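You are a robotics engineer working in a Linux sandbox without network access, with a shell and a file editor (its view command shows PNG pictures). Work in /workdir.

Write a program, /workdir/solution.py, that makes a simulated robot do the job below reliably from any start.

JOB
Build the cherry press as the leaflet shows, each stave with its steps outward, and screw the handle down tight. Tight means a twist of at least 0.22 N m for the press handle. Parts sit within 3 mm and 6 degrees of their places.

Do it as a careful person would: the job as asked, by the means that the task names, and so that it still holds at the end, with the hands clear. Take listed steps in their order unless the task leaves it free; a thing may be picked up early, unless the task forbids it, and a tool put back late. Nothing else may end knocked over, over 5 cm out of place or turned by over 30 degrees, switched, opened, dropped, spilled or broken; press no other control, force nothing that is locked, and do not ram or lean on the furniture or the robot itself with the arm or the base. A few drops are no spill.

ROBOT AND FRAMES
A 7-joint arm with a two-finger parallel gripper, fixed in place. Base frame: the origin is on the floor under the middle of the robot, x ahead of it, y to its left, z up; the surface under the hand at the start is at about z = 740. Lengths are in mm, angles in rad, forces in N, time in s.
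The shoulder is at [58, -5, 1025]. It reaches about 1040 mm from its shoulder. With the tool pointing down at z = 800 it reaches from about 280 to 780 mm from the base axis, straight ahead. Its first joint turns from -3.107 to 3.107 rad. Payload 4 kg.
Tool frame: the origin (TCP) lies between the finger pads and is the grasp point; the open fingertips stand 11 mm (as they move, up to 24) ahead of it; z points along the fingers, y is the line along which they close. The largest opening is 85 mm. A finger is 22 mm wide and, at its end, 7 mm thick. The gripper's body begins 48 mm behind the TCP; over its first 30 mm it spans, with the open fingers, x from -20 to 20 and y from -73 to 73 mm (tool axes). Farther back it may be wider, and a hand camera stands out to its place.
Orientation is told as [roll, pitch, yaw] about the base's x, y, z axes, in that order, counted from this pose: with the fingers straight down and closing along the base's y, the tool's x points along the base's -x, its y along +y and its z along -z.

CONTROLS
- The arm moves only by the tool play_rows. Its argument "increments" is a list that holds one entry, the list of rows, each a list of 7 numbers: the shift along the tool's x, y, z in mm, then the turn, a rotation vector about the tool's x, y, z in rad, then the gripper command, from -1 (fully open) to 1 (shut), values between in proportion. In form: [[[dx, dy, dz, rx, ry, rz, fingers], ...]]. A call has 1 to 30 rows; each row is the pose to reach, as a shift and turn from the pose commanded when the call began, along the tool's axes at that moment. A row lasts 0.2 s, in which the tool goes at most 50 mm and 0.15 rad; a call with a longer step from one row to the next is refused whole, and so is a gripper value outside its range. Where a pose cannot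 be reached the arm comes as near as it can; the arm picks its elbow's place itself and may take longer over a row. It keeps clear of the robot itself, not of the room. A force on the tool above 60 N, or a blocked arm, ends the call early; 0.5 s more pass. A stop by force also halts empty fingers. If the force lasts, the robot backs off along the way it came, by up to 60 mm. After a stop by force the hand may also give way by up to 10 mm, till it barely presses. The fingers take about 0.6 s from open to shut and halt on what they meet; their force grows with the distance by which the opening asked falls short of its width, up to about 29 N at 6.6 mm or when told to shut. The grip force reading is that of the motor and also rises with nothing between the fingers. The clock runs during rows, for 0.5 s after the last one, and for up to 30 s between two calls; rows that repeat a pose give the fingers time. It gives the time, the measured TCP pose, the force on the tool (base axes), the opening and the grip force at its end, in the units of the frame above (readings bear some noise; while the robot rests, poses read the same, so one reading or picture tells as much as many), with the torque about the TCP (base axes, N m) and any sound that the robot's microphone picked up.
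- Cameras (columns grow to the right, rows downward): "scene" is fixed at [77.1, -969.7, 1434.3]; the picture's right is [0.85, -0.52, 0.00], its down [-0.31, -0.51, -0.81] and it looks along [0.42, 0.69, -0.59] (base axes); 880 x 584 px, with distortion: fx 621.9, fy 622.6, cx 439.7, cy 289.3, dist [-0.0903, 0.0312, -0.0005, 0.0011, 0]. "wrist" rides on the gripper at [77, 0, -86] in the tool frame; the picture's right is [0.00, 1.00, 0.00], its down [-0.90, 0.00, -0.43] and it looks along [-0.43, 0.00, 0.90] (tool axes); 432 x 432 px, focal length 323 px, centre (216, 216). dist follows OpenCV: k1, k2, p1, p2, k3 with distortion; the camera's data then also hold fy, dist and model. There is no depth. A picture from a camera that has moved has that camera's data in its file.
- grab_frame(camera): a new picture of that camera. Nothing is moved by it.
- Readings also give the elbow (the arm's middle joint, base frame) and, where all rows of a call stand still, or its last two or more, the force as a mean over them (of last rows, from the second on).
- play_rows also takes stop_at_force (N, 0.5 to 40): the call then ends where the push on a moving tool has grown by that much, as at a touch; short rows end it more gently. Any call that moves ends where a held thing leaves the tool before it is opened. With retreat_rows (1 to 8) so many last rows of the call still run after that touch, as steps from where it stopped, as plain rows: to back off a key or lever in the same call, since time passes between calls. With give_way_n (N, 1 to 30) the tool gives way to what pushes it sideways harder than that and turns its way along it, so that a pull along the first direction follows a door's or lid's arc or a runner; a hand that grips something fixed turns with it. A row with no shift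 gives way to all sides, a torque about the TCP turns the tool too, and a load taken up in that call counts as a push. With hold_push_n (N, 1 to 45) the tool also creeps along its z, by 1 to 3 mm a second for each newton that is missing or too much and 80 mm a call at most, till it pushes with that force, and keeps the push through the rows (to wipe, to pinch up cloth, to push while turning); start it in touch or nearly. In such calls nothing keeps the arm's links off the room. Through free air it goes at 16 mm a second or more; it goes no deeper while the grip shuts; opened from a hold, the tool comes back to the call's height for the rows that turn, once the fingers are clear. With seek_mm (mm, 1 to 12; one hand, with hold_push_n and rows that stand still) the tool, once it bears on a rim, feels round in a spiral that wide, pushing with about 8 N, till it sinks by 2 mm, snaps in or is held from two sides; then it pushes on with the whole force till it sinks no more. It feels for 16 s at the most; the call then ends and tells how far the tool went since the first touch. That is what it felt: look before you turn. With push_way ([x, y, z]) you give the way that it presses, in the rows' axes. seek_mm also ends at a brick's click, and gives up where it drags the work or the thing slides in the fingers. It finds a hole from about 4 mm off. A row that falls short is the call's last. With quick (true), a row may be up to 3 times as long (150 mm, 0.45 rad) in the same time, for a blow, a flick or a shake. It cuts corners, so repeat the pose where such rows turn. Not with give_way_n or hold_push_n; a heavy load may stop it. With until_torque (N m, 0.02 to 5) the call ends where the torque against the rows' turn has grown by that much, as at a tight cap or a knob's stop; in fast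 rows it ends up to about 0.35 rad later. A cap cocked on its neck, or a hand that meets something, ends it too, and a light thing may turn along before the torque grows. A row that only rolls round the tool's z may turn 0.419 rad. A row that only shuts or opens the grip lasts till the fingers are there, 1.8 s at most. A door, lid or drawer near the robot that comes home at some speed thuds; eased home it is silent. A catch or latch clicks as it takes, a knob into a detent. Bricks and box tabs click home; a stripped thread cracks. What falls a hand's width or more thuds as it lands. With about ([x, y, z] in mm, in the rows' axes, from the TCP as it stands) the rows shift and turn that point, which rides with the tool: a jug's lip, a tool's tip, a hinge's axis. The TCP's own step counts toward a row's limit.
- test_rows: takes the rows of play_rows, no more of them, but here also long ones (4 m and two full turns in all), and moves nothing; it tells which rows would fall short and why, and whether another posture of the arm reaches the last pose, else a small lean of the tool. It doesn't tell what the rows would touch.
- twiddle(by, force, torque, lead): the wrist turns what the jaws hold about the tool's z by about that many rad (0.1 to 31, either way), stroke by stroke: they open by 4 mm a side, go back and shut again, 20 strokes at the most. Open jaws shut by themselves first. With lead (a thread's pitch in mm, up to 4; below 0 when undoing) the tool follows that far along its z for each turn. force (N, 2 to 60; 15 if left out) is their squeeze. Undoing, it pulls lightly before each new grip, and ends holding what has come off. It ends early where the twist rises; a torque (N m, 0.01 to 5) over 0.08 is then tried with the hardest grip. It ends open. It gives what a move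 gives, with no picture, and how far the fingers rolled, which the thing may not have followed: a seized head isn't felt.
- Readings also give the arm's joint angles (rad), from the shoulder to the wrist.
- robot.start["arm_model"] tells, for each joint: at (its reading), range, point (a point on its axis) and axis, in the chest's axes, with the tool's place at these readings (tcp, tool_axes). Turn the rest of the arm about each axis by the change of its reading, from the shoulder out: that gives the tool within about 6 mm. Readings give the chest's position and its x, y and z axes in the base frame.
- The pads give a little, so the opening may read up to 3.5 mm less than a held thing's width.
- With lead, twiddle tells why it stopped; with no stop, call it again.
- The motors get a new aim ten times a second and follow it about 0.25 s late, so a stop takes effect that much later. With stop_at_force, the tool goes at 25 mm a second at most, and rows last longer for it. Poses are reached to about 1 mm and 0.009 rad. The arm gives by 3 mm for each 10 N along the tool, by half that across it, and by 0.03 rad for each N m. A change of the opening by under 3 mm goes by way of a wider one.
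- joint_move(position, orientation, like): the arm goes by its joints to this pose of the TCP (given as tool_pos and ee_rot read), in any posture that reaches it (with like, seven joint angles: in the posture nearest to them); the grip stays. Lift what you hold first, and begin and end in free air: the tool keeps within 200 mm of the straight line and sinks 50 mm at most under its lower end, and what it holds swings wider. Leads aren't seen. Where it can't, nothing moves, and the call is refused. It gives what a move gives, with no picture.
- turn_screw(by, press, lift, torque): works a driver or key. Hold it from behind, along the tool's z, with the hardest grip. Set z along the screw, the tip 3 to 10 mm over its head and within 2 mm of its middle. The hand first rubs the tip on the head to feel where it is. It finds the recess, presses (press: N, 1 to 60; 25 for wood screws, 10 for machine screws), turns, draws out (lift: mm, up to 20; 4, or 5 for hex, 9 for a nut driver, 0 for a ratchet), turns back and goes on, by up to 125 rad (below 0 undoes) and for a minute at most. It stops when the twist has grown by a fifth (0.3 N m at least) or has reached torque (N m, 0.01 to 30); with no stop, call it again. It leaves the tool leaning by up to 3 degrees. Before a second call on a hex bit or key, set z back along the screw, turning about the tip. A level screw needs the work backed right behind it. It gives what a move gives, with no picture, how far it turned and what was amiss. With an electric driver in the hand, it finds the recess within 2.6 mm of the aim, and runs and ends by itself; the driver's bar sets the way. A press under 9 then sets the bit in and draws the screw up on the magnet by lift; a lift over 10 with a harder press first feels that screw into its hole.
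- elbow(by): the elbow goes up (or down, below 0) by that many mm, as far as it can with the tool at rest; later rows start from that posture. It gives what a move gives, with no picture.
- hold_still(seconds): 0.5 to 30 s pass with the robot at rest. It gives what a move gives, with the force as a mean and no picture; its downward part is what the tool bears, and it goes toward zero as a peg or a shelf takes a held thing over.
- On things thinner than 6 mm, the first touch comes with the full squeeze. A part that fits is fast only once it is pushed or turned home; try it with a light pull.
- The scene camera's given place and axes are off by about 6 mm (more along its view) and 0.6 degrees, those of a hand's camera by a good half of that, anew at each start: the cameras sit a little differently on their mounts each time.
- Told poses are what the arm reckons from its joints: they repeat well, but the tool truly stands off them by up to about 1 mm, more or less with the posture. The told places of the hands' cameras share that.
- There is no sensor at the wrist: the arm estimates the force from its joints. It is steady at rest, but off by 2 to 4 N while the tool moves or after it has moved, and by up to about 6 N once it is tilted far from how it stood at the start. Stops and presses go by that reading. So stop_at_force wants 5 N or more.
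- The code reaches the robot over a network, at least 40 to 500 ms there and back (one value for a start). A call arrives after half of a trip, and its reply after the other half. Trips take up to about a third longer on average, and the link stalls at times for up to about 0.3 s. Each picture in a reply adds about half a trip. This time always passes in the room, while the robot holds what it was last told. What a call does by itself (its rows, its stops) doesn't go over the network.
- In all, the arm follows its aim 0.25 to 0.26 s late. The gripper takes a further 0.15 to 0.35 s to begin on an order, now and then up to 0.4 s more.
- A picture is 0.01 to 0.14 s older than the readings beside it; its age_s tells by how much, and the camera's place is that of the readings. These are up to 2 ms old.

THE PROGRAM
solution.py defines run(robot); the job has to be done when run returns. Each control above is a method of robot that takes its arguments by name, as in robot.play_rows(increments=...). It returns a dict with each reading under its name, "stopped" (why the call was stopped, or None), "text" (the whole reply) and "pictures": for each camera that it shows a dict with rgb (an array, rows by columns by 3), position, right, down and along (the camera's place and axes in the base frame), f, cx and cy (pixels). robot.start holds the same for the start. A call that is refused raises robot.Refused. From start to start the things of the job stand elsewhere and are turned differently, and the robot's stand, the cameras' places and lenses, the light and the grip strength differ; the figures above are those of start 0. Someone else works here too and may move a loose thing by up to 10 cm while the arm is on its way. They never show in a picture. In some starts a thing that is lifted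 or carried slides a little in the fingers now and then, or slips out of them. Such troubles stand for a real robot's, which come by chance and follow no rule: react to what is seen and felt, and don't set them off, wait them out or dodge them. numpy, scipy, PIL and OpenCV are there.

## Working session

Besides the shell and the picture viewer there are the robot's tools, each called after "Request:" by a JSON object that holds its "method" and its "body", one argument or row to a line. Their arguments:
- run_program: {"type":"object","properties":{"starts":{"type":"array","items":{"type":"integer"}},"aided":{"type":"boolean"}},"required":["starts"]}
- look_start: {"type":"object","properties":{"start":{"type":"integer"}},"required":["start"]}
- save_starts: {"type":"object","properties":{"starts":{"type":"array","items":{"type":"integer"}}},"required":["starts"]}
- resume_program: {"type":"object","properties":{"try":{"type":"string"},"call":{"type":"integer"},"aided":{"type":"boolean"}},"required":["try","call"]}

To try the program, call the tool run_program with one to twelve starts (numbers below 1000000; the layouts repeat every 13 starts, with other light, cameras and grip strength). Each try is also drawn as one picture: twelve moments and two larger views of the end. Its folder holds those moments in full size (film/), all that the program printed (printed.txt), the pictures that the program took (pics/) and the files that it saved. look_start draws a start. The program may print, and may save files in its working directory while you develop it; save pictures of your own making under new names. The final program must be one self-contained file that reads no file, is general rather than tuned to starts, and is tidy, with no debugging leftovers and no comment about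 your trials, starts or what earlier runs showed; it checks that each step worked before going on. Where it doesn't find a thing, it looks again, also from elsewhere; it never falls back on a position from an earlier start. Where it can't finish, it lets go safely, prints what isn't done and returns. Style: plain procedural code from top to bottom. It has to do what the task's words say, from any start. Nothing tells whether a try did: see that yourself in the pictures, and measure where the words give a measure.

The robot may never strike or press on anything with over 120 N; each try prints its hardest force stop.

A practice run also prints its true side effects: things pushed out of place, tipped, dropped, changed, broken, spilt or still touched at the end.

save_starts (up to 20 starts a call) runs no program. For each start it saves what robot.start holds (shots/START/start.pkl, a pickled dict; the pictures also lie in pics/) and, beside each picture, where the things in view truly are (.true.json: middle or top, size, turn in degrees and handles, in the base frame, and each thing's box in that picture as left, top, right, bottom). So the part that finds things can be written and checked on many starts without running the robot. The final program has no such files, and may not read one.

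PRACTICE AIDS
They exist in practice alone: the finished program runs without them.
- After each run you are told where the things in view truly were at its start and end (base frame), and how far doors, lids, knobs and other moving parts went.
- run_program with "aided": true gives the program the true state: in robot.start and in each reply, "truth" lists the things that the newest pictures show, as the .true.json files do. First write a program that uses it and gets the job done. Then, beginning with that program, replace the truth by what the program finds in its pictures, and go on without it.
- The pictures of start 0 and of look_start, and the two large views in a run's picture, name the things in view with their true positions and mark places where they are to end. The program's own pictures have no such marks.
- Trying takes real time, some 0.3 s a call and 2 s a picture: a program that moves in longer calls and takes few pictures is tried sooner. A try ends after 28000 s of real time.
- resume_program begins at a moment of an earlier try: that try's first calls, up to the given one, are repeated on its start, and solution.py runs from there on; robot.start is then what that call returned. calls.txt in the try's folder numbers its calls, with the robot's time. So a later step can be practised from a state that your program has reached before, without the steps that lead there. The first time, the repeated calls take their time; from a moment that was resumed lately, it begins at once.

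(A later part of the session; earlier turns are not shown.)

```bash
cd /workdir && cat src/50_paths.py src/60_finding.py
```

```text
# ---------------------------------------------------------------- keeping clear

def cloud_without(*left_out):
    """Points on everything that stands on the table, but for some things."""
    skins = [apply(item["pose"], skin_of(item["kind"])) for item in things_without(*left_out)]
    return np.vstack([S["clutter"]] + skins)


def things_without(*left_out):
    return [item for item in S["things"] if all(item is not other for other in left_out)]


def gap_to(model, T, cloud, far, mirrored=False):
    """Least distance from points to a model at a pose, or to it and its mirror image in y; no more than far."""
    local = T[:3, :3].T @ cloud.T - (T[:3, 3] @ T[:3, :3])[:, None]
    if mirrored:
        local[1] = np.abs(local[1])
    for k in (2, 0, 1):
        local = local[:, (local[k] > model["low"][k] - far) & (local[k] < model["high"][k] + far)]
    return min(far, distance_to(model, local.T).min()) if local.size else far


def lowest(model, T):
    """Height of a model's lowest point over the table."""
    return (model["hull"] @ T[2, :3]).min() + T[2, 3] - TABLE


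def hand_gap(T, opening, cloud, far=25.0):
    return gap_to(hand_model(round(opening)), T, cloud, far, True)


def hand_height(T, opening):
    model = hand_model(round(opening))
    return min(lowest(model, T), lowest(model, T @ np.diag([1, -1, 1, 1])))


def arm_gap(q, cloud):
    """Least distance of the forearm from the table and from what stands high on it."""
    _, elbow, wrist = pose_for(q)
    high = cloud[cloud[:, 2] > min(elbow[2], wrist[2]) - 90] - wrist
    share = np.clip(high @ (elbow - wrist) / S["links"][1] ** 2, 0, 1)
    return min(length(high - share[:, None] * (elbow - wrist)).min(initial=999), wrist[2] - TABLE) - 65


def clearance(q, cloud):
    """Least distance of the arm, the hand and what it holds from everything else, up to 25 mm."""
    T = pose_for(q)[0]
    gaps = [hand_gap(T, S["opening"], cloud), hand_height(T, S["opening"]), arm_gap(q, cloud)]
    if S["held"]:
        model, pose = S["held"]["model"], T @ S["in hand"]
        gaps += [gap_to(model, pose, cloud, 25.0), lowest(model, pose)]
    return min(gaps)


def inside_table(points):
    """How far points are inside the table's outline."""
    return -(np.asarray(points)[..., :2] @ S["outline"][:, :2].T + S["outline"][:, 2]).max(-1)


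def raised(q, height, cloud):
    """A posture that holds the tool so much higher, moved aside as far as a clear way there takes; in a list, if any."""
    T = pose_for(q)[0]
    offsets = sorted(itertools.product((0, -40, -80, 60, -130, -200, 120, -280), (0, 70, -70, 140, -140)), key=length)
    for outward, aside in offsets:
        higher = joints_for(shift(*apply(turn(z=q[0]), (outward, aside, height))) @ T, 0.04)
        if higher is not None and np.abs(higher - q).max() < 1.8 and is_clear([q, higher], cloud):
            return [higher]
    return []


def is_clear(corners, cloud):
    postures = chain(corners)[1:]
    return all(clearance(q, cloud) > 18 for k in range(5) for q in postures[k::5])


def chain(corners):
    """Close postures along straight lines between some."""
    legs = [np.linspace(a, b, int(np.abs(b - a) @ [35, 35, 28, 16, 18, 8] / 1.5) + 2)[1:]
            for a, b in zip(corners, corners[1:])]
    return np.vstack([corners[0]] + legs)


def route_cost(corners):
    """Short routes are best, and those that carry a part low, over the table and not over the press."""
    postures = chain(corners)
    cost = len(postures) + 3.0 * len(corners)
    if S["held"]:
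        places = np.array([apply(pose_for(q)[0] @ S["in hand"], S["held"]["model"]["middle"]) for q in postures[::3]])
        cost += 20 * np.sum(inside_table(places) < 40) + np.sum(places[:, 2] - TABLE) / 150
        cost += 8 * np.sum(length(places[:, :2] - S["pan"]["pose"][:2, 3]) < 120)
    return cost


def free_air(T, cloud, opening=None):
    """The nearest pose with room all round, also for that opening, to which a clear straight move leads from T."""
    def room_at(P, slack):
        q = joints_for(P, slack)
        return -999 if q is None else clearance(q, cloud)

    def can_open(P):
        return opening is None or min(hand_gap(P, opening, cloud), hand_height(P, opening)) > 10

    first, up, back = room_at(T, 0.5), np.array([0, 0, 1.0]), -T[:3, 2]
    if first > 23 and can_open(T):
        return T
    sides = [up + share * turn(z=k * PI / 4)[:3, 0] for share in (0.5, 1.5, 6) for k in range(8)]
    best = np.inf, None
    for way in map(unit, [up, up + back, back] + sides):
        cost = 0
        for far in range(8, 180, 8):
            P = shift(*far * way) @ T
            room = room_at(P, 0.1)
            cost += 32 - room
            if room < min(0.7 * first, first - 1.5) or cost > best[0]:
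                break
            if room > 23 and can_open(P):
                best = cost, P
                break
    return best[1]


def back_out(opening=None):
    """Takes the hand into free air, and there sets the fingers if an opening is given."""
    out = free_air(S["aim"], cloud_without(), opening)
    if out is None:
        report("no way out")
        out = shift(z=60) @ S["aim"] @ shift(z=-40)
    clear = out is S["aim"] or glide(out, 0.45)
    if opening is not None and abs(opening - S["opening"]) > 1:
        set_fingers(opening)
    return clear


def find_route(start, goal, cloud):
    """Postures between which the arm can go straight, from one to another in free air."""
    if not S["held"] and is_clear([start, goal], cloud):
        return [start, goal]
    ups, downs = ([[]] + [raised(q, height, cloud) for height in (50, 110, 190, 290)] for q in (start, goal))
    routes = [[start, *up, *down, goal] for up in ups for down in downs]
    for up, down in zip(ups, downs):
        a, b = (up or [start])[0], (down or [goal])[0]
        for outward, height in ((0, 0), (90, 0), (-90, 0), (-170, 0), (0, 60), (-90, 150)):
            half = pose_for((a + b) / 2)[0]
            half[:3, 3] = (pose_for(a)[0][:3, 3] + pose_for(b)[0][:3, 3]) / 2
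            middle = joints_for(shift(*outward * unit(half[:2, 3]), height) @ half)
            if middle is not None:
                routes.append([start, *up, middle, *down, goal])
    return next((corners for corners in sorted(routes, key=route_cost) if is_clear(corners, cloud)), None)


def swing_to(q):
    """Goes straight to a posture by the joints. Tells whether it got there, or None if that is refused."""
    T = pose_for(q)[0]
    angles = Rotation.from_matrix((T @ DOWN)[:3, :3]).as_euler("xyz")
    try:
        note(S["robot"].joint_move(position=T[:3, 3].tolist(), orientation=angles.tolist(),
                                   like=np.insert(q, 2, 0).tolist()))
    except S["robot"].Refused as why:
        report("refused", str(why)[:200])
        return None
    arrived = not S["reply"]["stopped"] and difference(S["tool"], T)[0] < 3
    S["aim"] = T if arrived else S["tool"]
    return arrived


def go_leg(a, b):
    """Goes from one posture to another. Long legs go by the joints, because rows would let the elbow wander."""
    if np.abs(b - a)[[0, 3, 5]].max() < 0.3:
        return play(paced([S["aim"]] + [pose_for(q)[0] for q in chain([a, b])[1:]], 0.8))
    first, half, last = (pose_for(q)[0][:3, 3] for q in (a, (a + b) / 2, b))
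    plain = np.abs(b - a).max() < 2.4 and length(half - (first + last) / 2) < 150 and half[2] > min(first[2], last[2]) - 25
    arrived = swing_to(b) if plain else None
    return go_leg(a, (a + b) / 2) and go_leg((a + b) / 2, b) if arrived is None else arrived


def posture_now():
    q = joints_for(S["tool"], 0.5)
    if q is None:
        return joints_now()
    return joints_now() + wrap(q - joints_now())


def travel(T):
    """Takes the tool to a pose by a clear route. Tells whether it got there."""
    cloud = cloud_without()
    entry = free_air(T, cloud)
    if entry is None or not back_out():
        report("no entry", entry is None)
        return False
    corners = find_route(posture_now(), joints_for(entry, 0.5), cloud)
    if corners is None:
        report("no route")
        return False
    return all(go_leg(a, b) for a, b in zip(corners, corners[1:])) and (entry is T or glide(T, 0.45))


# ---------------------------------------------------------------- choosing views

def share_in_sight(points, eye, others):
    return np.mean(trace(others, eye, points - eye)[0] > 0.98)


def look_at(points, distance, slant, earlier=(), ignore=(), twist=0.0):
    """Takes a picture of some points from about that distance and that slant, unlike the earlier views.

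    With twist, the hand is also to be turned unlike in those. Gives None where no view is to be had.
    """
    points = np.atleast_2d(points)
    target, here, options = points.mean(0), posture_now(), []
    old_ways = [unit(camera_of(view)[:3, 3] - target) for view in earlier]
    others = [item for item in things_without(*ignore) if apply(item["pose"], item["model"]["hull"])[:, 2].max() > 795]
    to_tool = turn(x=-0.08) @ inverse(S["mount"])
    for lean, side in [(0, 0)] + list(itertools.product((14, 27, 40, 52), range(0, 360, 30))):
        way = turn(-lean * DEG * np.sin(side * DEG), lean * DEG * np.cos(side * DEG))
        cost = abs(lean - slant) / 22 + sum(6 * max(0, 1 - length(way[:3, 2] - old) / 0.6) for old in old_ways)
        cost += 8 * (1 - share_in_sight(points, target + distance * way[:3, 2], others))
        for extra, roll in itertools.product((0, 50, 110, 200), range(0, 360, 30)):
            T = shift(*target) @ way @ shift(z=distance + extra) @ turn(z=roll * DEG) @ DOWN @ to_tool
            q = joints_for(T)
            if q is not None:
                alike = sum(max(0, 1 - difference(T, view["pose"])[1] / 1.5) for view in earlier) if twist else 0
                options.append((cost + extra / 45 + strain(q) + 0.5 * length(q - here) + twist * alike, T, q))
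    cloud, tries = cloud_without(), 0
    for _, T, q in sorted(options, key=lambda option: option[0]):
        if clearance(q, cloud) >= 25 and hand_height(T, S["opening"]) > 60:
            if travel(T):
                view = snapshot()
                return dict(view, carried=[thing(S["held"]["kind"], view["pose"] @ S["in hand"])] if S["held"] else [])
            tries += 1
            if tries == 3:
                break
    return None


# ---------------------------------------------------------------- finding things

# For each kind: its colour, and the ways it can rest on the table, the usual one first.
UPRIGHT, OVER, ON_SIDE = np.eye(4), turn(x=PI), turn(x=PI / 2)
STEPS_UP = frame((0, 1, 0), (0, 0, 1), (1, 0, 0))
COLOUR = {"pan": "red", "rack": "pale", "plunger": "oak", "wide hoop": "black", "narrow hoop": "rim",
          "handle": "red", "block": "walnut", "stave": "oak", "collar": "brass"}
RESTS = {"stave": [STEPS_UP, turn(y=0.09) @ OVER @ STEPS_UP, ON_SIDE @ STEPS_UP, inverse(ON_SIDE) @ STEPS_UP],
         "plunger": [UPRIGHT, turn(y=PI / 2 + 0.31), OVER], "handle": [UPRIGHT, ON_SIDE, OVER],
         "block": [UPRIGHT, ON_SIDE, turn(y=PI / 2)], "collar": [UPRIGHT, ON_SIDE]}
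GOOD = dict.fromkeys(COLOUR, 0.74) | {"narrow hoop": 0.62, "wide hoop": 0.68}  # share of edges in a sure fit
KIT = ["plunger", "wide hoop", "narrow hoop", "handle"] + ["block"] * 2 + ["stave"] * 8 + ["collar"]


def ramp(value, low, high):
    return np.clip((value - low) / (high - low), 0, 1)


def colour_map(view, name):
    """1 where a picture shows this colour, 0 elsewhere."""
    if "maps" not in view:
        r, g, b = np.moveaxis(cv2.GaussianBlur(view["rgb"], (0, 0), 0.8) + 3, -1, 0)
        warm, yellow, light = r / g, g / b, view["tones"][..., 0]
        around = cv2.medianBlur(np.clip(light, 0, 255).astype(np.uint8), 15) + 8.0
        green = ramp(warm, 0.97, 0.93) * ramp(yellow, 1.06, 1.12) * ramp(yellow, 1.6, 1.5) * ramp(g, 235, 220)
        maps = dict(green=green, red=ramp(warm, 1.4, 1.7) * ramp(yellow, 1.5, 1.3) * ramp(r - g, 30, 45),
                    oak=ramp(warm, 1.12, 1.22) * ramp(warm, 2.0, 1.8) * ramp(yellow, 1.2, 1.35),
                    walnut=ramp(warm, 1.06, 1.14) * ramp(r - g, 55, 42) * ramp(yellow, 1.5, 1.35) * ramp(g, 130, 110),
                    pale=ramp(warm, 0.94, 0.98) * ramp(warm, 1.2, 1.13) * ramp(yellow, 1.25, 1.17) * ramp(g, 90, 120),
                    black=ramp(light / around, 0.85, 0.7) * ramp(warm, 1.2, 1.1),
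                    brass=(1 - green) * ramp(warm, 1.42, 1.3) * np.maximum(ramp(yellow, 1.35, 1.6), ramp(g, 185, 205)),
                    rim=ramp(np.abs(light + 8 - around) / around, 0.03, 0.12) * ramp(warm, 1.2, 1.1))
        view["maps"] = {key: (value * 255).astype(np.uint8) for key, value in maps.items()}
    return view["maps"][name].astype(np.float32) / 255


@functools.cache
def patches_of(kind):
    """Convex sets of points that together cover a part."""
    model = model_of(kind)
    if not kind.endswith("hoop"):
        return model["corners"]
    ring = np.vstack(SHAPES[kind]()[0][1])
    return model["corners"][1:] + [ring[np.abs(wrap(heading(ring.T) - k * PI / 16)) < 0.1] for k in range(32)]


def cover(view, items, grow=0):
    """The pixels of a view that these things take up."""
    mask = np.zeros(view["rgb"].shape[:2], np.uint8)
    for item in items:
        for patch in item["model"]["corners"] if item["kind"] == "hand" else patches_of(item["kind"]):
            pixels, seen = project(view, apply(item["pose"], patch))
            if seen.any() or item["kind"] in ("hand", "rack"):
                corners = cv2.convexHull((np.clip(pixels, -4000, 4000) * 8).astype(np.int32))
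                cv2.fillConvexPoly(mask, corners, 1, shift=3)
    return cv2.dilate(mask, np.ones((2 * grow + 1,) * 2, np.uint8)) > 0


def grid_over(centre, half, step, height=0.0):
    """A square of points over the table; its rows run along x."""
    ticks = np.arange(-round(half / step), round(half / step) + 1) * step
    return np.stack(np.broadcast_arrays(ticks + centre[0], ticks[:, None] + centre[1], TABLE + height), -1)


def laid(kind, rest, place, yaw, lift=0.0):
    """The pose of a part that rests on the table in some way, with its middle over a place."""
    model = model_of(kind)
    T = shift(place[0], place[1], TABLE) @ turn(z=yaw) @ rest @ shift(*-model["middle"])
    return shift(z=lift - lowest(model, T)) @ T


@functools.cache
def stencil(kind, rest, yaw):
    """A part's section at a telling height, plus inside and minus just outside, and that height."""
    model = model_of(kind)
    T = laid(kind, RESTS.get(kind, [UPRIGHT])[rest], (0, 0), yaw)
    height = {("pan", 0): 60, ("rack", 0): 17, ("plunger", 0): 14, ("handle", 0): 24, ("handle", 2): 8,
              ("plunger", 2): 95, ("plunger", 1): 28}.get((kind, rest), apply(T, model["middle"])[2] - TABLE)
    grid = grid_over((0, 0), length(apply(T, model["hull"])[:, :2]).max() + 8, 2, 5 if kind == "stave" else height)
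    depth = distance_to(model, apply(inverse(T), grid.reshape(-1, 3))).reshape(grid.shape[:2])
    inside = ndimage.binary_fill_holes(ndimage.binary_closing(depth < 1, iterations=6)) if kind == "pan" else depth < 1
    outside = ndimage.binary_dilation(inside, iterations=4) & ~ndimage.binary_dilation(inside)
    return (inside / inside.sum() - (0.5 if kind == "stave" else 0.9) * outside / outside.sum()).astype(np.float32), height


def likely_places(kind, rest, views, centre, half, known, count):
    """The places and turns at which a part's colour best fits its outline, leaving out the known things."""
    shape, height = stencil(kind, rest, 0.0)
    grid = grid_over(centre, half + len(shape), 2, height)
    total, looks = np.zeros((2, *grid.shape[:2]), np.float32)
    for view in views:
        camera = inverse(camera_of(view))
        lens = np.array([[view["focal"][0], 0, view["centre"][0]], [0, view["focal"][1], view["centre"][1]], [0, 0, 1]])
        warp = lens @ np.c_[2 * camera[:3, :2], apply(camera, grid[0, 0])]
        weight = np.where(cover(view, known, 2), 0.1, 1).astype(np.float32) * ~cover(view, fingers_in(view), 6)
        shown = np.dstack([colour_map(view, COLOUR[kind]) * np.where(weight == 1, 1, 0.3 * weight), weight])
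        shown = cv2.warpPerspective(shown, warp, grid.shape[:2], flags=cv2.INTER_LINEAR | cv2.WARP_INVERSE_MAP)
        shown *= (grid @ camera[2, :3] + camera[2, 3] > 0)[..., None]
        total, looks = total + shown[..., 0], looks + shown[..., 1]
    share = total / (looks + 0.05)
    allowed = (inside_table(grid) > -5) & (np.abs(grid[..., :2] - centre[:2]).max(-1) <= half)
    allowed &= length(grid[..., :2] - S["shoulder"][:2]) < 985
    span = 360 if kind == "pan" or (kind, rest) in (("plunger", 1), ("handle", 1)) else 180
    yaws = [0.0] if kind in ("plunger", "collar") and rest != 1 else np.arange(0, span, 7.5) * DEG
    scores = np.array([cv2.filter2D(share, -1, stencil(kind, rest, yaw)[0]) * allowed for yaw in yaws])
    best, turns, places = scores.max(0), scores.argmax(0), []
    while len(places) < count and best.max() > max(0.2, 0.6 * scores.max()):
        cell = np.unravel_index(best.argmax(), best.shape)
        places.append((grid[cell], yaws[turns[cell]]))
        best[length(grid - grid[cell]) < 30] = 0
    return places


def views_of(point, views, count):
    """The views that show a point best."""
    def worth(view):
        pixel, seen = project(view, point)
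        hidden = not seen or cover(view, fingers_in(view), 15)[int(pixel[1]), int(pixel[0])]
        return length(camera_of(view)[:3, 3] - point) + 4 * max(0, np.abs(pixel - 216).max() - 160) + 1000 * hidden
    return [view for view in sorted(views, key=worth)[:count] if project(view, point)[1]]


def judge(item, views, others):
    """Notes how well a thing's pose explains the views: a merit for comparing poses, and shares from 0 to 1."""
    seen, due = support(item, views, others)
    good = bad = area = 0.0
    near = [other for other in others if other is not item and length(middle_of(other) - middle_of(item)) < 250]
    for view in views:
        mask = cover(view, [item]) & ~cover(view, near + fingers_in(view))
        good += colour_map(view, COLOUR[item["kind"]])[mask].sum()
        bad += 0 if item["kind"] in SHINY else colour_map(view, "green")[mask].sum()
        area += mask.sum()
    item.update(merit=1.6 * seen - 0.6 * due + (good - 2 * bad) / 60, edges=seen / (due + 5), colour=good / (area + 50))
    return item


def stave_guesses(place, yaw):
    """Flat or on edge, either way round, level or propped up at one end."""
    slopes = [(0, 0), (0, 16), (0.24, 0), (-0.24, 0)]
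    return [laid("stave", turn(y=pitch) @ rest, place, yaw + flip, lift)
            for k, rest in enumerate(RESTS["stave"]) for pitch, lift in slopes[:4 if k < 2 else 1] for flip in (0, PI)]


def best_fit(kind, guesses, views, others, firmness):
    """Fits a part from several first guesses and gives the best outcome."""
    places = np.array(guesses)[:, :2, 3]
    near = [other for other in others if length(middle_of(other)[:2] - places).min() < other["model"]["radius"] + 150]
    items = [thing(kind, T) for T in guesses]
    coarse = max(5.0, 2400 / length(camera_of(views[0])[:3, 3] - middle_of(items[0])))
    for spans, keep in (((coarse, 0.6 * coarse), 5), ((4, 2.5), 1)):
        for item in items:
            fit([item], views, spans, firmness, near)
        items = sorted((judge(item, views, near) for item in items), key=lambda item: -item["merit"])[:keep]
    if kind == "stave":
        for axis in np.eye(3):
            items.append(thing(kind, items[0]["pose"] @ about((0, 7, 53.5), turn(*axis * PI))))
            fit(items[-1:], views, (0.8 * coarse, 4, 2.5), firmness, near)
            judge(items[-1], views, near)
    return max(items, key=lambda item: item["merit"])


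def bed_down(item, views, others):
    """Gives a freely fitted part its exact resting pose where it is close to one."""
    kind, T = item["kind"], item["pose"]
    for rest in RESTS.get(kind, [UPRIGHT]):
        spin = T @ inverse(rest)
        if tilt_of(spin) < 6 * DEG:
            flat = thing(kind, laid(kind, rest, middle_of(item), heading(spin[:, 0])))
            if abs(middle_of(flat)[2] - middle_of(item)[2]) < 3:
                fit([flat], views, (3, 2), FLAT, others)
                if judge(flat, views, others)["edges"] > item["edges"] - 0.03:
                    item.update(flat)
    return item


def find(kind, views, centre, half, known):
    """Looks for one more part of a kind within a square on the table."""
    found = []
    for k, rest in enumerate(RESTS.get(kind, [UPRIGHT])):
        if kind == "stave" and k % 2:
            continue
        for place, yaw in likely_places(kind, k, views, centre, half, known, 3):
            best = views_of(place, views, 3)
            if len(best) < 2:
                continue
            if kind == "stave":
                item = best_fit(kind, stave_guesses(place, yaw), best, known, FREE)
            else:
                flips = [np.eye(4), OVER] if kind == "handle" else [np.eye(4)]
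                item = best_fit(kind, [laid(kind, flip @ rest, place, yaw) for flip in flips], best, known, FLAT)
                if item["edges"] < GOOD[kind] and kind not in ("pan", "rack"):
                    propped = [laid(kind, rest, place, yaw, lift) for lift in (0, 9, 18)]
                    item = max(item, best_fit(kind, propped, best, known, FREE), key=lambda each: each["merit"])
            if item["edges"] > (0.2 if kind == "pan" else 0.42) and item["colour"] > 0.3:
                found.append(bed_down(item, best, known))
                if item["edges"] > GOOD[kind]:
                    return item
    return max(found, key=lambda item: item["edges"], default=None)


def evidence(kind, view, known):
    """For every third pixel: how much it speaks for one more part of a kind, and the depth of the known things."""
    camera, shown = camera_of(view), cv2.blur(colour_map(view, COLOUR[kind]), (3, 3))[::3, ::3]
    pixels = np.indices(shown.shape).reshape(2, -1).T[:, ::-1] * 3
    rays = np.c_[(pixels - view["centre"]) / view["focal"], np.ones(len(pixels))] @ camera[:3, :3].T
    items = known + fingers_in(view)
    depth, owner, _ = trace(items, camera[:3, 3], rays)
    alike = [COLOUR.get(item["kind"], "black") == COLOUR[kind] or kind.endswith("hoop") for item in items] + [False]
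    alike = ndimage.binary_dilation(np.array(alike)[owner].reshape(shown.shape))
    worth = np.where(alike, 0, 2 * shown - 1) if kind.endswith("hoop") else np.where(alike, 0.5 * shown - 0.4, 2 * shown - 1)
    return np.dstack([worth, np.minimum(depth, 3000).reshape(shown.shape)]).astype(np.float32)


def vote(points, views, maps):
    """How much the views speak for each row of points belonging to the part that is looked for."""
    total = -np.clip(TABLE - points[..., 2], 0, 5)
    for view, chart in zip(views, maps):
        pixels, seen = project(view, points)
        worth, depth = np.moveaxis(sample(chart, pixels / 3), -1, 0)
        camera = camera_of(view)
        total += worth * (seen & ((points - camera[:3, 3]) @ camera[:3, 2] < depth + 2))
    return total.mean(1)


def odd_guesses(kind, views, centre, half, known):
    """Poses of any tilt in which a part would best cover the unexplained patches of its colour."""
    random, model, maps = np.random.default_rng(0), model_of(kind), [evidence(kind, view, known) for view in views]
    body = random.choice(skin_of(kind), 50) - model["middle"]
    spots = random.uniform((-half, -half, 0), (half, half, 1), (30000, 3))
    spots = np.c_[spots[:, :2] + centre[:2], TABLE + 3 + 200 * spots[:, 2] ** 2]
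    spots = np.tile(spots[np.argsort(-vote(spots[:, None], views, maps))[:100]], (15, 1))
    axes = Rotation.random(len(spots), 0).as_matrix()
    places = spots - np.einsum("nij,nj->ni", axes, random.choice(body, len(spots)))
    scores = np.full(len(spots), -99.0)
    for step in range(120):
        size = 0.5 * 0.98 ** step * random.random((len(places), 1))
        new_axes = Rotation.from_rotvec(size * random.normal(size=places.shape)).as_matrix() @ axes
        new_places = places + 25 * size * random.normal(size=places.shape)
        new_scores = vote(new_places[:, None] + body @ new_axes.transpose(0, 2, 1), views, maps)
        better = new_scores > scores
        axes[better], places[better], scores[better] = new_axes[better], new_places[better], new_scores[better]
        if step % 24 == 23:
            best = np.argsort(-scores)[:len(scores) // 2]
            axes, places, scores = axes[best], places[best], scores[best]
    guesses = []
    for R, place in zip(axes[scores > max(0.1, 0.6 * scores[0])], places):
        T = frame(*R.T, place) @ shift(*-model["middle"])
        if all(distance_to(model, apply(inverse(other) @ T, body + model["middle"])).max() > 7 for other in guesses):
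            guesses.append(T)
    if kind == "stave":
        return [T @ about(model["middle"], turn(z=k * PI / 2) @ flip)
                for T in guesses[:3] for k in range(4) for flip in (UPRIGHT, OVER)] + guesses[3:8]
    return guesses[:8]


def find_anyhow(kind, views, centre, half, known):
    """Looks for a part that may also lean on something, or have fallen into the pan or into its place."""
    found = [find(kind, views, centre, half, known)]
    if found[0] is None or found[0]["edges"] < GOOD[kind]:
        guesses = odd_guesses(kind, views, centre, half, known)
        if length((centre - S["pan"]["pose"][:3, 3])[:2]) < half:
            guesses += [target["pose"] for target in press_goals(kind)[:6]]
        if guesses:
            found.append(bed_down(best_fit(kind, guesses, views, known, FREE), views, known))
    found = [item for item in found if item and item["edges"] > 0.42 and item["colour"] > 0.3]
    return max(found, key=lambda item: item["merit"], default=None)


def table_points(views):
    """Points where the views show the table top."""
    grid = grid_over((0, 0), 1500, 10)
    for view in views:
        if "votes" not in view:
            pixels, seen = project(view, grid)
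            votes = np.where((colour_map(view, "green") > 0.9) & (view["rgb"][..., 1] > 70), 3, -2)
            view["votes"] = seen * sample((votes * ~cover(view, fingers_in(view), 6)).astype(np.float32), pixels)
    green = ndimage.binary_opening(sum(view["votes"] for view in views) > 0, iterations=2)
    labels, count = ndimage.label(ndimage.binary_dilation(green, iterations=6))
    return grid[green & (labels == 1 + np.argmax(ndimage.sum(green, labels, np.arange(1, count + 2))))][:, :2]


def map_table(views):
    corners = cv2.boxPoints(cv2.minAreaRect(table_points(views).astype(np.float32))).astype(float)
    S["outline"], S["table middle"] = ConvexHull(corners).equations, corners.mean(0)
    S["table half"] = np.abs(corners - corners.mean(0)).max()


def map_clutter(views):
    """Points on the tall things that are not part of the kit, and on fences behind and beside the table."""
    grid = grid_over(S["table middle"], S["table half"] + 260, 10, 4)
    free, strange = np.zeros((2, *grid.shape[:2]), bool)
    greens = [cv2.erode(colour_map(view, "green"), np.ones((3, 3))) for view in views]
    for view, green in zip(views, greens):
        pixels, seen = project(view, grid)
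        free |= seen & (sample(green, pixels) > 0.9)
        strange |= seen & (sample(cover(view, S["things"] + fingers_in(view), 4).astype(np.float32), pixels) == 0)
    kit = np.vstack([apply(item["pose"], skin_of(item["kind"]))[::5, :2] for item in S["things"]])
    strange &= cKDTree(kit).query(grid[..., :2], distance_upper_bound=15)[0] > 14
    labels = ndimage.label(ndimage.binary_opening(strange & ~free & (inside_table(grid) > 25), np.ones((4, 4))))[0]
    columns = grid[labels > 0][:, None] + np.arange(0, 300, 10)[:, None] * [0, 0, 1]
    solid = np.ones(columns.shape[:2], bool)
    for view, green in zip(views, greens if len(columns) else []):
        pixels, seen = project(view, columns)
        solid &= ~(seen & (sample(green, pixels) > 0.9))
    block = np.zeros((*labels.shape, solid.shape[1]), bool)
    block[labels > 0] = np.logical_and.accumulate(solid, 1)
    block &= np.isin(labels, labels[block[..., 7]])[..., None]
    row, column, level = np.nonzero(block & ~ndimage.binary_erosion(block, border_value=1))
    beyond = grid[::2, ::2, :2] @ S["outline"][:, :2].T + S["outline"][:, 2]
    front = S["outline"][:, 2].argmax()
    margin = np.where(S["outline"][:, :2] @ S["outline"][front, :2] < -0.5, 0, 220)
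    beyond = np.delete(beyond - margin, front, -1).max(-1) + 999 * (beyond[..., front] > 0)
    fence = grid[::2, ::2][np.abs(beyond - 10) < 10][:, None] + np.arange(0, 500, 25)[:, None] * [0, 0, 1]
    points = np.vstack([grid[row, column] + 10 * level[:, None] * [0, 0, 1], fence.reshape(-1, 3)])
    S["clutter"] = points[length(points - S["shoulder"]) < 1150]


def survey_pose(bearing, far):
    radius, lean = (690, 0.68) if far else (400, 0.42)
    return shift(*S["shoulder"][:2]) @ turn(z=bearing) @ shift(radius, 0, 1075) @ turn(y=PI - lean) @ turn(z=PI)


def survey(offset=0.0):
    """A picture of the scene camera, then pictures from high over all of the table that the arm can reach."""
    views, visited = [scene_view()], set()
    while True:
        ground = table_points(views) - S["shoulder"][:2]
        wanted = []
        for step, far in itertools.product(range(-7, 8), (False, True)):
            spot = (830 if far else 470) * turn(z=step * 0.34 + offset)[:2, 0]
            if (step, far) not in visited and (step == 0 or np.sum(length(ground - spot) < 130) > 40):
                wanted.append((step, far))
        if not wanted:
            return views
        step, far = min(wanted, key=lambda stop: (stop[0], stop[1] == stop[0] % 2))
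        visited.add((step, far))
        if travel(survey_pose(step * 0.34 + offset, far)):
            views.append(snapshot())
```

```bash
cd /workdir && cat src/65_knowing.py src/70_grasps.py
```

```text
# ---------------------------------------------------------------- keeping track of the table

def begin(robot):
    S.clear()
    S.update(robot=robot, mount=TOLD_MOUNT, fingers=-1.0, held=None, things=[], clutter=np.zeros((0, 3)))
    S["scene mount"] = np.eye(4)
    note(robot.start)
    S["aim"] = S["tool"]
    learn_arm(robot.start)
    glide(shift(z=max(5, 1120 - S["tool"][2, 3])) @ S["tool"])
    for height in (45, 0, 100):
        T = shift(z=height) @ survey_pose(heading(S["tool"][:2, 3] - S["shoulder"][:2]), False)
        if swing_to(joints_for(T)):
            break


def built():
    return [item for item in S["things"] if "seat" in item]


def loose(kind=None):
    return [item for item in S["things"] if "seat" not in item and item["kind"] in ([kind] if kind else KIT)]


def forget(item):
    S["things"] = things_without(item)


def set_pose(item, pose):
    """Notes a thing's new pose; what is built in goes along with the pan."""
    item["pose"] = pose
    for part in built():
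        part["pose"] = S["pan"]["pose"] @ part["seat"]


def landmarks(item):
    """A few points spread over a thing."""
    skin = skin_of(item["kind"])
    points = apply(item["pose"], skin[::len(skin) // 25])
    return points - points.mean(0) + middle_of(item)


def calibrate(views):
    """Finds the hand camera's true mount, and the way the pan is turned, from views with the hand turned every way."""
    pan, close = S["pan"], []
    for slant in (27, 27, 14, 40, 27):
        view = look_at(apply(pan["pose"], cylinder(70, 60, 80, 8)), 270, slant, close, [pan], twist=6)
        close += [view] if view else []
    sure = [item for item in S["things"] if item["edges"] > 0.7 and abs(lowest(item["model"], item["pose"])) < 0.2]
    sure = [pan] + [item for item in sure if item["kind"] in ("rack", "wide hoop", "block", "plunger")]
    fit(sure, close + views, (5, 3), FLAT, S["things"], "mount")
    turns = [pan["pose"] @ turn(z=angle * DEG) for angle in range(0, 360, 15)]
    pan.update(best_fit("pan", turns, close[2:] + views_of(middle_of(pan), views, 1), things_without(pan), FLAT))
    fit(sure, close + views, (3, 2, 2), FLAT, S["things"], "mount")


def take_stock(offset=0.0):
    """Surveys the table and finds all that is not built in yet. Tells whether the pan and rack were found."""
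    back_out(85)
    scene, *views = survey(offset)
    first = "rack" not in S
    if first:
        map_table([scene] + views)
        S["things"] = []
        for kind in ("pan", "rack"):
            item = find(kind, views, S["table middle"], S["table half"], S["things"])
            if item is None:
                return False
            S[kind] = item
            S["things"].append(item)
            fit(S["things"], views, (8, 6, 4, 3, 2), calibrate="mount")
            judge(item, views, S["things"])
    S["things"] = things_without(*loose())
    missing = list(KIT)
    for item in built():
        missing.remove(item["kind"])
    for kind in missing:
        item = find(kind, views, S["table middle"], S["table half"], S["things"])
        S["things"] += [item] if item else []
    if first:
        fit(S["things"], [scene], (12, 8, 5, 3), FIXED, calibrate="scene mount")
    map_clutter([scene] + views)
    if first:
        calibrate(views)
    return True


def inspect(item):
    """Looks closely at a loose part and those around it. Gives the part as it is now, or None if it is gone."""
    kind, place, views = item["kind"], middle_of(item), []
    back_out(max(48, S["opening"]))
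    for slant in (20, 35, 35):
        view = look_at(landmarks(item), 140 + 1.3 * item["model"]["radius"], slant, views, [item])
        views += [view] if view else []
        if len(views) < 2:
            continue
        others = things_without(item)
        fresh = bed_down(best_fit(kind, [item["pose"]], views, others, FREE), views, others)
        if fresh["edges"] < GOOD[kind]:
            again = find(kind, views, place, 130, others)
            fresh = again if again and again["edges"] > fresh["edges"] else fresh
        if fresh["edges"] < 0.42 or fresh["colour"] < 0.3:
            forget(item)
            return None
        moved = length(middle_of(fresh) - middle_of(item))
        item.update(fresh)
        if fresh["edges"] >= GOOD[kind] and moved < 25:
            break
    if len(views) >= 2:
        review_neighbours(item, views)
        look_for_strays(views, middle_of(item), 110)
    return item


def review_neighbours(item, views):
    """Brings the places of the loose parts that these views show up to date."""
    for other in loose():
        shown = [view for view in views if project(view, landmarks(other))[1].all()]
        if other is item or len(shown) < 2 or support(other, shown, S["things"])[1] < 60:
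            continue
        rest = things_without(other)
        fresh = best_fit(other["kind"], [other["pose"]], shown, rest, FREE)
        if fresh["edges"] < 0.5:
            other["edges"] = fresh["edges"]
            fresh = find(other["kind"], views, middle_of(other), 130, rest)
        if fresh and fresh["edges"] > 0.6:
            other.update(bed_down(fresh, shown, rest))


def look_for_strays(views, centre, half):
    """Looks in some views for the parts that are missing or in doubt."""
    for kind in dict.fromkeys(KIT):
        weakest = min(loose(kind), key=lambda item: item["edges"], default=None)
        missing = sum(item["kind"] == kind for item in S["things"]) < KIT.count(kind)
        if missing or weakest and weakest["edges"] < 0.55:
            stray = find(kind, views, centre, half, S["things"])
            if stray and stray["edges"] > 0.6:
                S["things"] = things_without(None if missing else weakest) + [stray]


def relocate(fixture):
    """Finds the pan or the rack again after it has been moved."""
    kind, views = fixture["kind"], []
    for slant in (14, 27, 27):
        view = look_at(landmarks(fixture), 380, slant, views, [fixture])
        views += [view] if view else []
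    others = things_without(fixture, *built() * (kind == "pan"))
    if len(views) >= 2:
        found = [best_fit(kind, [fixture["pose"]], views, things_without(fixture), FLAT),
                 find(kind, views, middle_of(fixture), 150, others)]
        set_pose(fixture, max(filter(None, found), key=lambda item: item["edges"])["pose"])
        report("relocate", kind, [item and item["edges"] for item in found], middle_of(fixture))


# ---------------------------------------------------------------- choosing grasps

LEANS = (-60, -50, -40, -32, -25, -20, -10, 0, 10, 20, 25, 32, 40, 50, 60)
MOVE, DEAD_END = 2.5, 20.0  # the costs of one more move, and of a stop from which no way leads on


def grip(name, axes, width, face, spots):
    """A way to hold a part: the pads close along y of these axes on a face (x0, x1, z0, z1), best at one of the spots."""
    x, z = np.meshgrid(np.arange(face[0] + 0.5, face[1]), np.arange(face[2] + 0.5, face[3]))
    spread = [np.linspace(a + 3, b - 3, int((b - a) / 17) + 2) if b - a > 20 else [(a + b) / 2] for a, b in (face[:2], face[2:])]
    return dict(name=name, axes=axes, width=width, spots=spots, anywhere=list(itertools.product(*spread)),
                face=np.c_[x.ravel(), 0 * x.ravel(), z.ravel()], flat=min(x.shape) > 4,
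                full=min(face[1] - face[0], 12) * min(face[3] - face[2], 14))


@functools.cache
def grips_of(kind):
    around = [turn(z=angle * DEG) for angle in range(0, 180, 15)]
    if kind == "stave":
        return [grip("width", turn(z=PI / 2), 34, (0, 11.5, 11, 100), [(6, 66), (6, 54), (6, 42), (6, 26), (5, 84)]),
                grip("top", shift(y=5), 10, (-14, 14, 76, 103), [(0, 95), (-3, 95), (3, 95)]),
                grip("middle", shift(y=7), 14, (-14, 14, 31, 76), [(0, 62), (0, 50)])]
    if kind.endswith("hoop"):
        r = 66.5 if kind == "wide hoop" else 62.5
        return ([grip("lug", turn(z=angle), 6.8, (r, r + 24, 0, 16), [(r + 14, 8), (r + 16.5, 8), (r + 19, 8)])
                 for angle in (0, PI)]
                + [grip("wall", turn(z=angle * DEG) @ shift(y=r - 2), 4.5, (-6, 6, 0, 16), [(0, 8)])
                   for angle in range(0, 360, 30)])
    if kind == "plunger":
        return [grip("stem", axes, 38, (-2, 2, 20, 100), [(0, 86), (0, 60)]) for axes in around]
    if kind == "block":
        return [grip("width", UPRIGHT, 36, (-42, 42, 0, 16), [(0, 8), (-20, 8), (20, 8)]),
                grip("faces", shift(z=8) @ ON_SIDE, 16, (-42, 42, -18, 18), [(0, 0), (-25, 0), (25, 0)])]
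    if kind == "collar":
        return ([grip("rim", axes, 34, (-2, 2, 0, 12), [(0, 6)]) for axes in around]
                + [grip("faces", shift(z=6) @ ON_SIDE, 12, (-14, 14, -14, 14), [(0, 0)])])
    bar = [shift(z=24.3) @ turn(x=angle * DEG) for angle in range(0, 180, 15)]
    return ([grip("hub", UPRIGHT, 30, (-2, 2, 0, 32), [(0, 17)])]
            + [grip("askew", turn(z=angle * DEG), 30, (-2, 2, 0, 32), [(0, 17)]) for angle in (-22.5, 22.5)]
            + [grip("bar", axes, 9.6, (-47, 47, -2, 2), [(-31, 0), (31, 0)]) for axes in bar])


def grasps_of(item, awkward=False):
    """The ways in which the arm could reach a part's grips over the bare table, with a cost for each.

    The awkward ones hold it anywhere on a face, with just the fingertips if need be.
    """
    grasps, floor = [], lowest(item["model"], item["pose"])
    floor += 2 if floor < 4 else 3.2
    for way in grips_of(item["kind"]):
        axes = item["pose"] @ way["axes"]
        across, tip, face = axes[:3, 1], fingertip(way["width"]), apply(axes, way["face"])
        if abs(across[2]) > 0.72:
            continue
        down = unit(across * across[2] - [0, 0, 1])
        spots = [(x, z, 8, 0.25 * rank) for rank, (x, z) in enumerate(way["spots"])]
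        if awkward:
            spots = [(x, z, depth, 2) for x, z in way["anywhere"] for depth in (7, 1)]
        for side, (x, z, depth, cost), lean in itertools.product((1, -1), spots, LEANS):
            T = frame(np.cross(side * across, down), side * across, down, apply(axes, (x, 0, z)))
            T = T @ turn(y=lean * DEG) @ shift(z=depth - tip)
            T = shift(*down * max(0, floor - hand_height(T, way["width"])) / down[2]) @ T
            q = joints_for(T)
            if q is None:
                continue
            local = apply(inverse(T), face)
            bearing = np.sum((np.abs(local[:, 0]) < 11) & (local[:, 2] < tip) & (local[:, 2] > tip - 37)) / way["full"]
            if bearing > 0.3:
                cost += 3 * max(0, 0.9 - bearing) + strain(q) + (lean / 60) ** 4 + 2 * abs(across[2])
                grasps.append(dict(way=way, tool=T, posture=q, hold=inverse(T) @ item["pose"], cost=cost))
    return sorted(grasps, key=lambda grasp: grasp["cost"])


def way_out(T, opening, cloud, room):
    """A clear shift by which the open hand can leave a pose, and come to it."""
    up, back, inward = np.array([0, 0, 1.0]), -T[:3, 2], np.r_[unit((S["shoulder"] - T[:3, 3])[:2]), 0]
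    for far, way in itertools.product((45, 32), (up + back, back, up, up + back + inward, up + inward)):
        poses = [shift(*unit(way) * step) @ T for step in np.linspace(far + 4, 8, 5)]
        if all(joints_for(P, 0.05) is not None and hand_gap(P, opening, cloud, 5) >= room for P in poses):
            return far * unit(way)
    return None


def hand_fits(T, width, cloud, own, widest):
    """An opening and a way out that keep the hand clear of everything around a grip, or None."""
    if hand_gap(T, width + 2, own, 5) < -0.7 or arm_gap(joints_for(T), cloud) < 10 or hand_gap(T, width, cloud, 5) < 1.5:
        return None
    for spare, room in ((widest, 3), (min(widest, 13), 2.5), (8, 1.5), (5.5, 0.8)):
        if hand_gap(T, width + spare, cloud, 5) >= room:
            way = way_out(T, width + spare, np.vstack([cloud, own]), min(room, 1.5))
            if way is not None:
                return dict(opening=width + spare, way=way, cost=0 if room > 2 else 3 / room)
    return None


def lift_path(item, T, cloud):
    """Shifts that take a part up from where it lies, first drawing it out from under the pan if need be."""
    away = np.r_[unit((middle_of(item) - S["pan"]["pose"][:3, 3])[:2]), 0]
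    inward = np.r_[unit((S["shoulder"] - T[:3, 3])[:2]), 0]
    up = np.array([0, 0, 1.0])
    paths = [[45 * up], [20 * up, 45 * up + 15 * inward]]
    paths += [[h * up, h * up + far * way, 50 * up + far * way]
              for far in (25, 50, 85, 125) for h in (21, 5) for way in (away, unit(-T[:3, 2] * (1, 1, 0)))]
    for path in paths:
        steps = np.vstack([np.linspace(a, b, int(length(b - a) / 12) + 2)[1:] for a, b in zip([0 * up] + path, path)])
        if all(joints_for(shift(*d) @ T) is not None and hand_gap(shift(*d) @ T, 30, cloud, 5) > 0
               and gap_to(item["model"], shift(*d) @ item["pose"], cloud, 5) > (-2.5 if d[2] < 22 else 0)
               for d in steps):
            return path
    return None


def check_grasp(item, grasp, cloud):
    """Tells whether a grasp can be made among the other things without pinching any of them, and notes how."""
    if "lift" not in grasp:
        T, width = grasp["tool"], grasp["way"]["width"]
        beside = np.abs(apply(inverse(T), cloud)) - (11, width / 2 + 3, fingertip(width))
        spare = length(np.maximum(beside, 0)).min(initial=99)
        entry = spare > 1.5 and hand_fits(T, width, cloud, apply(item["pose"], skin_of(item["kind"])), 20)
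        grasp["lift"] = entry and lift_path(item, T, cloud)
        if entry:
            grasp["entry"] = dict(entry, cost=entry["cost"] + 0.4 * max(0, 9 - spare))
    return bool(grasp["lift"])


def goal(seat, drop, rule, fixture, onward=()):
    """A place for a part, in a fixture's axes: it is let down into it by drop; rule prices the ways of holding it.

    From a place that is only a stop on the way, the part has to go on to one of the onward goals.
    """
    target = dict(seat=seat, pose=fixture["pose"] @ seat if fixture else seat, drop=drop, rule=rule, fixture=fixture)
    return dict(target, onward=onward) if onward else dict(target, later=0)


def onward_cost(kind, target, cloud):
    """What it takes to go on from a stop."""
    if "later" not in target:
        item = thing(kind, target["pose"])
        plan = plan_move(item, grasps_of(item), target["onward"], cloud)
        target["later"] = min(plan["cost"] + MOVE if plan else 99, DEAD_END + tilt_of(target["pose"]))
    return target["later"]


def around(cloud, point):
    """The points that the hand or forearm might touch while it works at a place."""
    return cloud[(np.abs(cloud[:, :2] - point[:2]).max(1) < 170 + 2 * (cloud[:, 2] - TABLE))]


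def delivery_cost(way, hold, target, start):
    """The cost of bringing a part that is held like this from a posture to a goal, or None where that is out of reach."""
    lean = np.arccos(min(1, max(-1, -hold[2, :3] @ target["pose"][2, :3])))
    cost = target["rule"](way, hold, lean) if lean < 78 * DEG else None
    if cost is None:
        return None
    T = target["pose"] @ inverse(hold)
    low = joints_for(T)
    high = None if low is None else joints_for(shift(z=target["drop"] + 25) @ T)
    if way["name"] == "hub" and target["fixture"] and high is not None:
        cost += max(0, 1 - low[5])  # the wrist needs room to turn
    return None if high is None else cost + strain(low) + strain(high) + 0.15 * length(low - start)


def check_delivery(kind, way, hold, target, cloud):
    """How the hand gets away again after bringing a part to a goal, or None where it has no room."""
    T = target["pose"] @ inverse(hold)
    if hand_height(T, way["width"]) < -1:
        return None
    if "near" not in target:
        target["near"] = around(cloud, target["pose"][:3, 3])
    if any(hand_gap(shift(z=z) @ T, way["width"], target["near"], 5) < 1.5 for z in np.arange(8, target["drop"] + 25, 12)):
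        return None
    leave = hand_fits(T, way["width"], target["near"], apply(target["pose"], skin_of(kind)), 14)
    return leave and dict(leave, cost=leave["cost"] + onward_cost(kind, target, cloud))


def plan_move(item, grasps, goals, cloud, limit=99.0):
    """The cheapest grasp and goal that take a part from where it is to one of the goals in one go."""
    near, pairs, usable = around(cloud, middle_of(item)), [], 0
    for grasp in grasps:
        if len(goals) > 30 and (usable > 40 or not check_grasp(item, grasp, near)):
            continue
        usable += 1
        for target in goals:
            cost = delivery_cost(grasp["way"], grasp["hold"], target, grasp["posture"])
            if cost is not None:
                pairs.append((grasp["cost"] + cost, grasp, target))
    best, checks, hope = dict(cost=limit), 0, 0
    for cost, grasp, target in sorted(pairs, key=lambda pair: pair[0]):
        if cost + hope >= best["cost"] or checks > 200:
            break
        if check_grasp(item, grasp, near) and cost + grasp["entry"]["cost"] + target.get("later", 0) < best["cost"]:
            checks += 1
            leave = check_delivery(item["kind"], grasp["way"], grasp["hold"], target, cloud)
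            if leave and cost + grasp["entry"]["cost"] + leave["cost"] < best["cost"]:
                best = dict(cost=cost + grasp["entry"]["cost"] + leave["cost"], grasp=grasp, goal=target, goals=goals)
                hope = min(target["later"], (MOVE + 0.5 if target["fixture"] else 2 * MOVE + 2.5) + 0.05 * checks)
    return best if "grasp" in best else None


# ---------------------------------------------------------------- where the parts belong

STAVE_FOOT = 51.0  # height of a seated stave's tip over the table
THREAD_START, HANDLE_FOOT = 203.5, 194.0  # heights of the handle's underside before and after screwing
LEAD = 1.5 / (2 * PI)  # of the spindle, mm a radian
TWIST = 0.55  # N m; above the 0.22 asked for by more than the reading's noise


def rule_for_rack(way, hold, lean):
    """Best held with the hand half way over and the tenon in the camera's sight."""
    return (max(0, lean - 45 * DEG) / (22 * DEG)) ** 2 + (1.5 if hold[0, 2] > 0 else 0)


def rule_for_table(way, hold, lean):
    return (lean / (55 * DEG)) ** 4


def rule_for_socket(way, hold, lean):
    """By the top, with the hand leaning aside from the spindle."""
    if way["name"] != "top" or lean > 42 * DEG:
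        return None
    return ((lean - 26 * DEG) / (12 * DEG)) ** 2 + (1.5 if hold[0, 2] > 0 else 0)


def rule_for_hoop(way, hold, lean):
    """By a lug, with the hand leaning outward and the camera over the hoop."""
    if way["name"] != "lug" or hold[0, 3] < 0 or hold[0, 2] < 0 or lean > 55 * DEG:
        return None
    return ((lean - 38 * DEG) / (15 * DEG)) ** 2


def rule_for_spindle(way, hold, lean):
    return (lean / (25 * DEG)) ** 2 if lean < 42 * DEG else None


def rule_for_handle(way, hold, lean):
    return 0.0 if way["name"] == "hub" and lean < 5 * DEG else None


def rack_goals(cloud):
    """The rack's free slots. From some a stave can go to the pan at once, from others only to a better slot."""
    rack, sockets, goals = S["rack"], press_goals("stave"), []
    above = apply(inverse(rack["pose"]), cloud[cloud[:, 2] > TABLE + 20])[:, :2]
    for (x, y), angle in itertools.product(RACK_SLOTS, (0, PI)):
        if not np.any(np.all(np.abs(above - (x, y)) < (22, 15), 1)):
            goals.append(goal(shift(x, y, 7) @ turn(z=angle) @ shift(y=-9), 11, rule_for_rack, rack, sockets))
    good = [target for target in goals if onward_cost("stave", target, cloud) < DEAD_END]
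    return good + [goal(target["seat"], 11, rule_for_rack, rack, good or sockets) for target in goals if target["later"] >= DEAD_END]


def table_goals(item, cloud, onward):
    """Free places well within reach at which a part can be laid down."""
    kind, grid = item["kind"], grid_over(S["table middle"], S["table half"], 15).reshape(-1, 3)
    room = np.minimum(cKDTree(cloud[:, :2]).query(grid[:, :2])[0], inside_table(grid) - 25) - item["model"]["radius"]
    reach = length(grid[:, :2] - S["shoulder"][:2])
    cost = ((reach - 560) / 130) ** 2 - np.minimum(room, 60) / 40 + length(grid - middle_of(item)) / 350 + 99 * (room < 10)
    rests = RESTS.get(kind, [UPRIGHT])[:1 if kind != "stave" and tilt_of(item["pose"]) < 1 else None]
    goals = []
    for _ in range(4):
        place = grid[cost.argmin()]
        if cost.min() < 50:
            goals += [goal(laid(kind, rest, place, yaw * DEG), 0, rule_for_table, None, onward)
                      for rest in rests for yaw in range(0, 360, 30)]
        cost[length(grid - place) < 80] = 99
    return goals


def plan_for(item):
    """The next move for a loose part: into the press, else into the rack, else to a better place on the table."""
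    cloud, plan = cloud_without(item), None
    for awkward in (False, True):
        grasps, goals = grasps_of(item, awkward), press_goals(item["kind"])
        if not any(check_grasp(item, grasp, around(cloud, middle_of(item))) for grasp in grasps):
            continue
        plan = plan_move(item, grasps, goals, cloud)
        if plan is None and item["kind"] == "stave":
            goals = rack_goals(cloud)
            plan = plan_move(item, grasps, goals, cloud, DEAD_END)
        if plan is None or plan["cost"] > (3 if item["kind"] == "stave" else 2) * MOVE + 0.5:
            plan = plan_move(item, grasps, table_goals(item, cloud, goals), cloud, plan["cost"] if plan else 99) or plan
        if plan:
            break
    return plan


def press_goals(kind):
    """Where the next part of a kind belongs, by the leaflet."""
    pan, done = S["pan"], [item["seat"] for item in built() if item["kind"] == kind]
    if kind == "stave":
        seats = [turn(z=k * PI / 4) @ shift(0, BASKET, STAVE_FOOT) for k in range(0, 8, 2 if len(done) < 4 else 1)]
        return [goal(seat, 11, rule_for_socket, pan) for seat in seats
                if all(difference(seat, other)[0] > 15 for other in done)]
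    if kind.endswith("hoop"):
        step = 31 if kind == "wide hoop" else 76
        return [goal(shift(z=STAVE_FOOT + step) @ turn(z=angle), 107 - step, rule_for_hoop, pan) for angle in (0, PI)]
    height = {"plunger": 50, "block": 150 + 16 * len(done), "collar": 182, "handle": SPINDLE_TOP}[kind]
    angles = (90 * len(done), 90 * len(done) + 180) if kind == "block" else range(0, 360, 30)
    rule = rule_for_handle if kind == "handle" else rule_for_spindle
    return [goal(shift(z=height) @ turn(z=angle * DEG), SPINDLE_TOP - height, rule, pan) for angle in angles]
```

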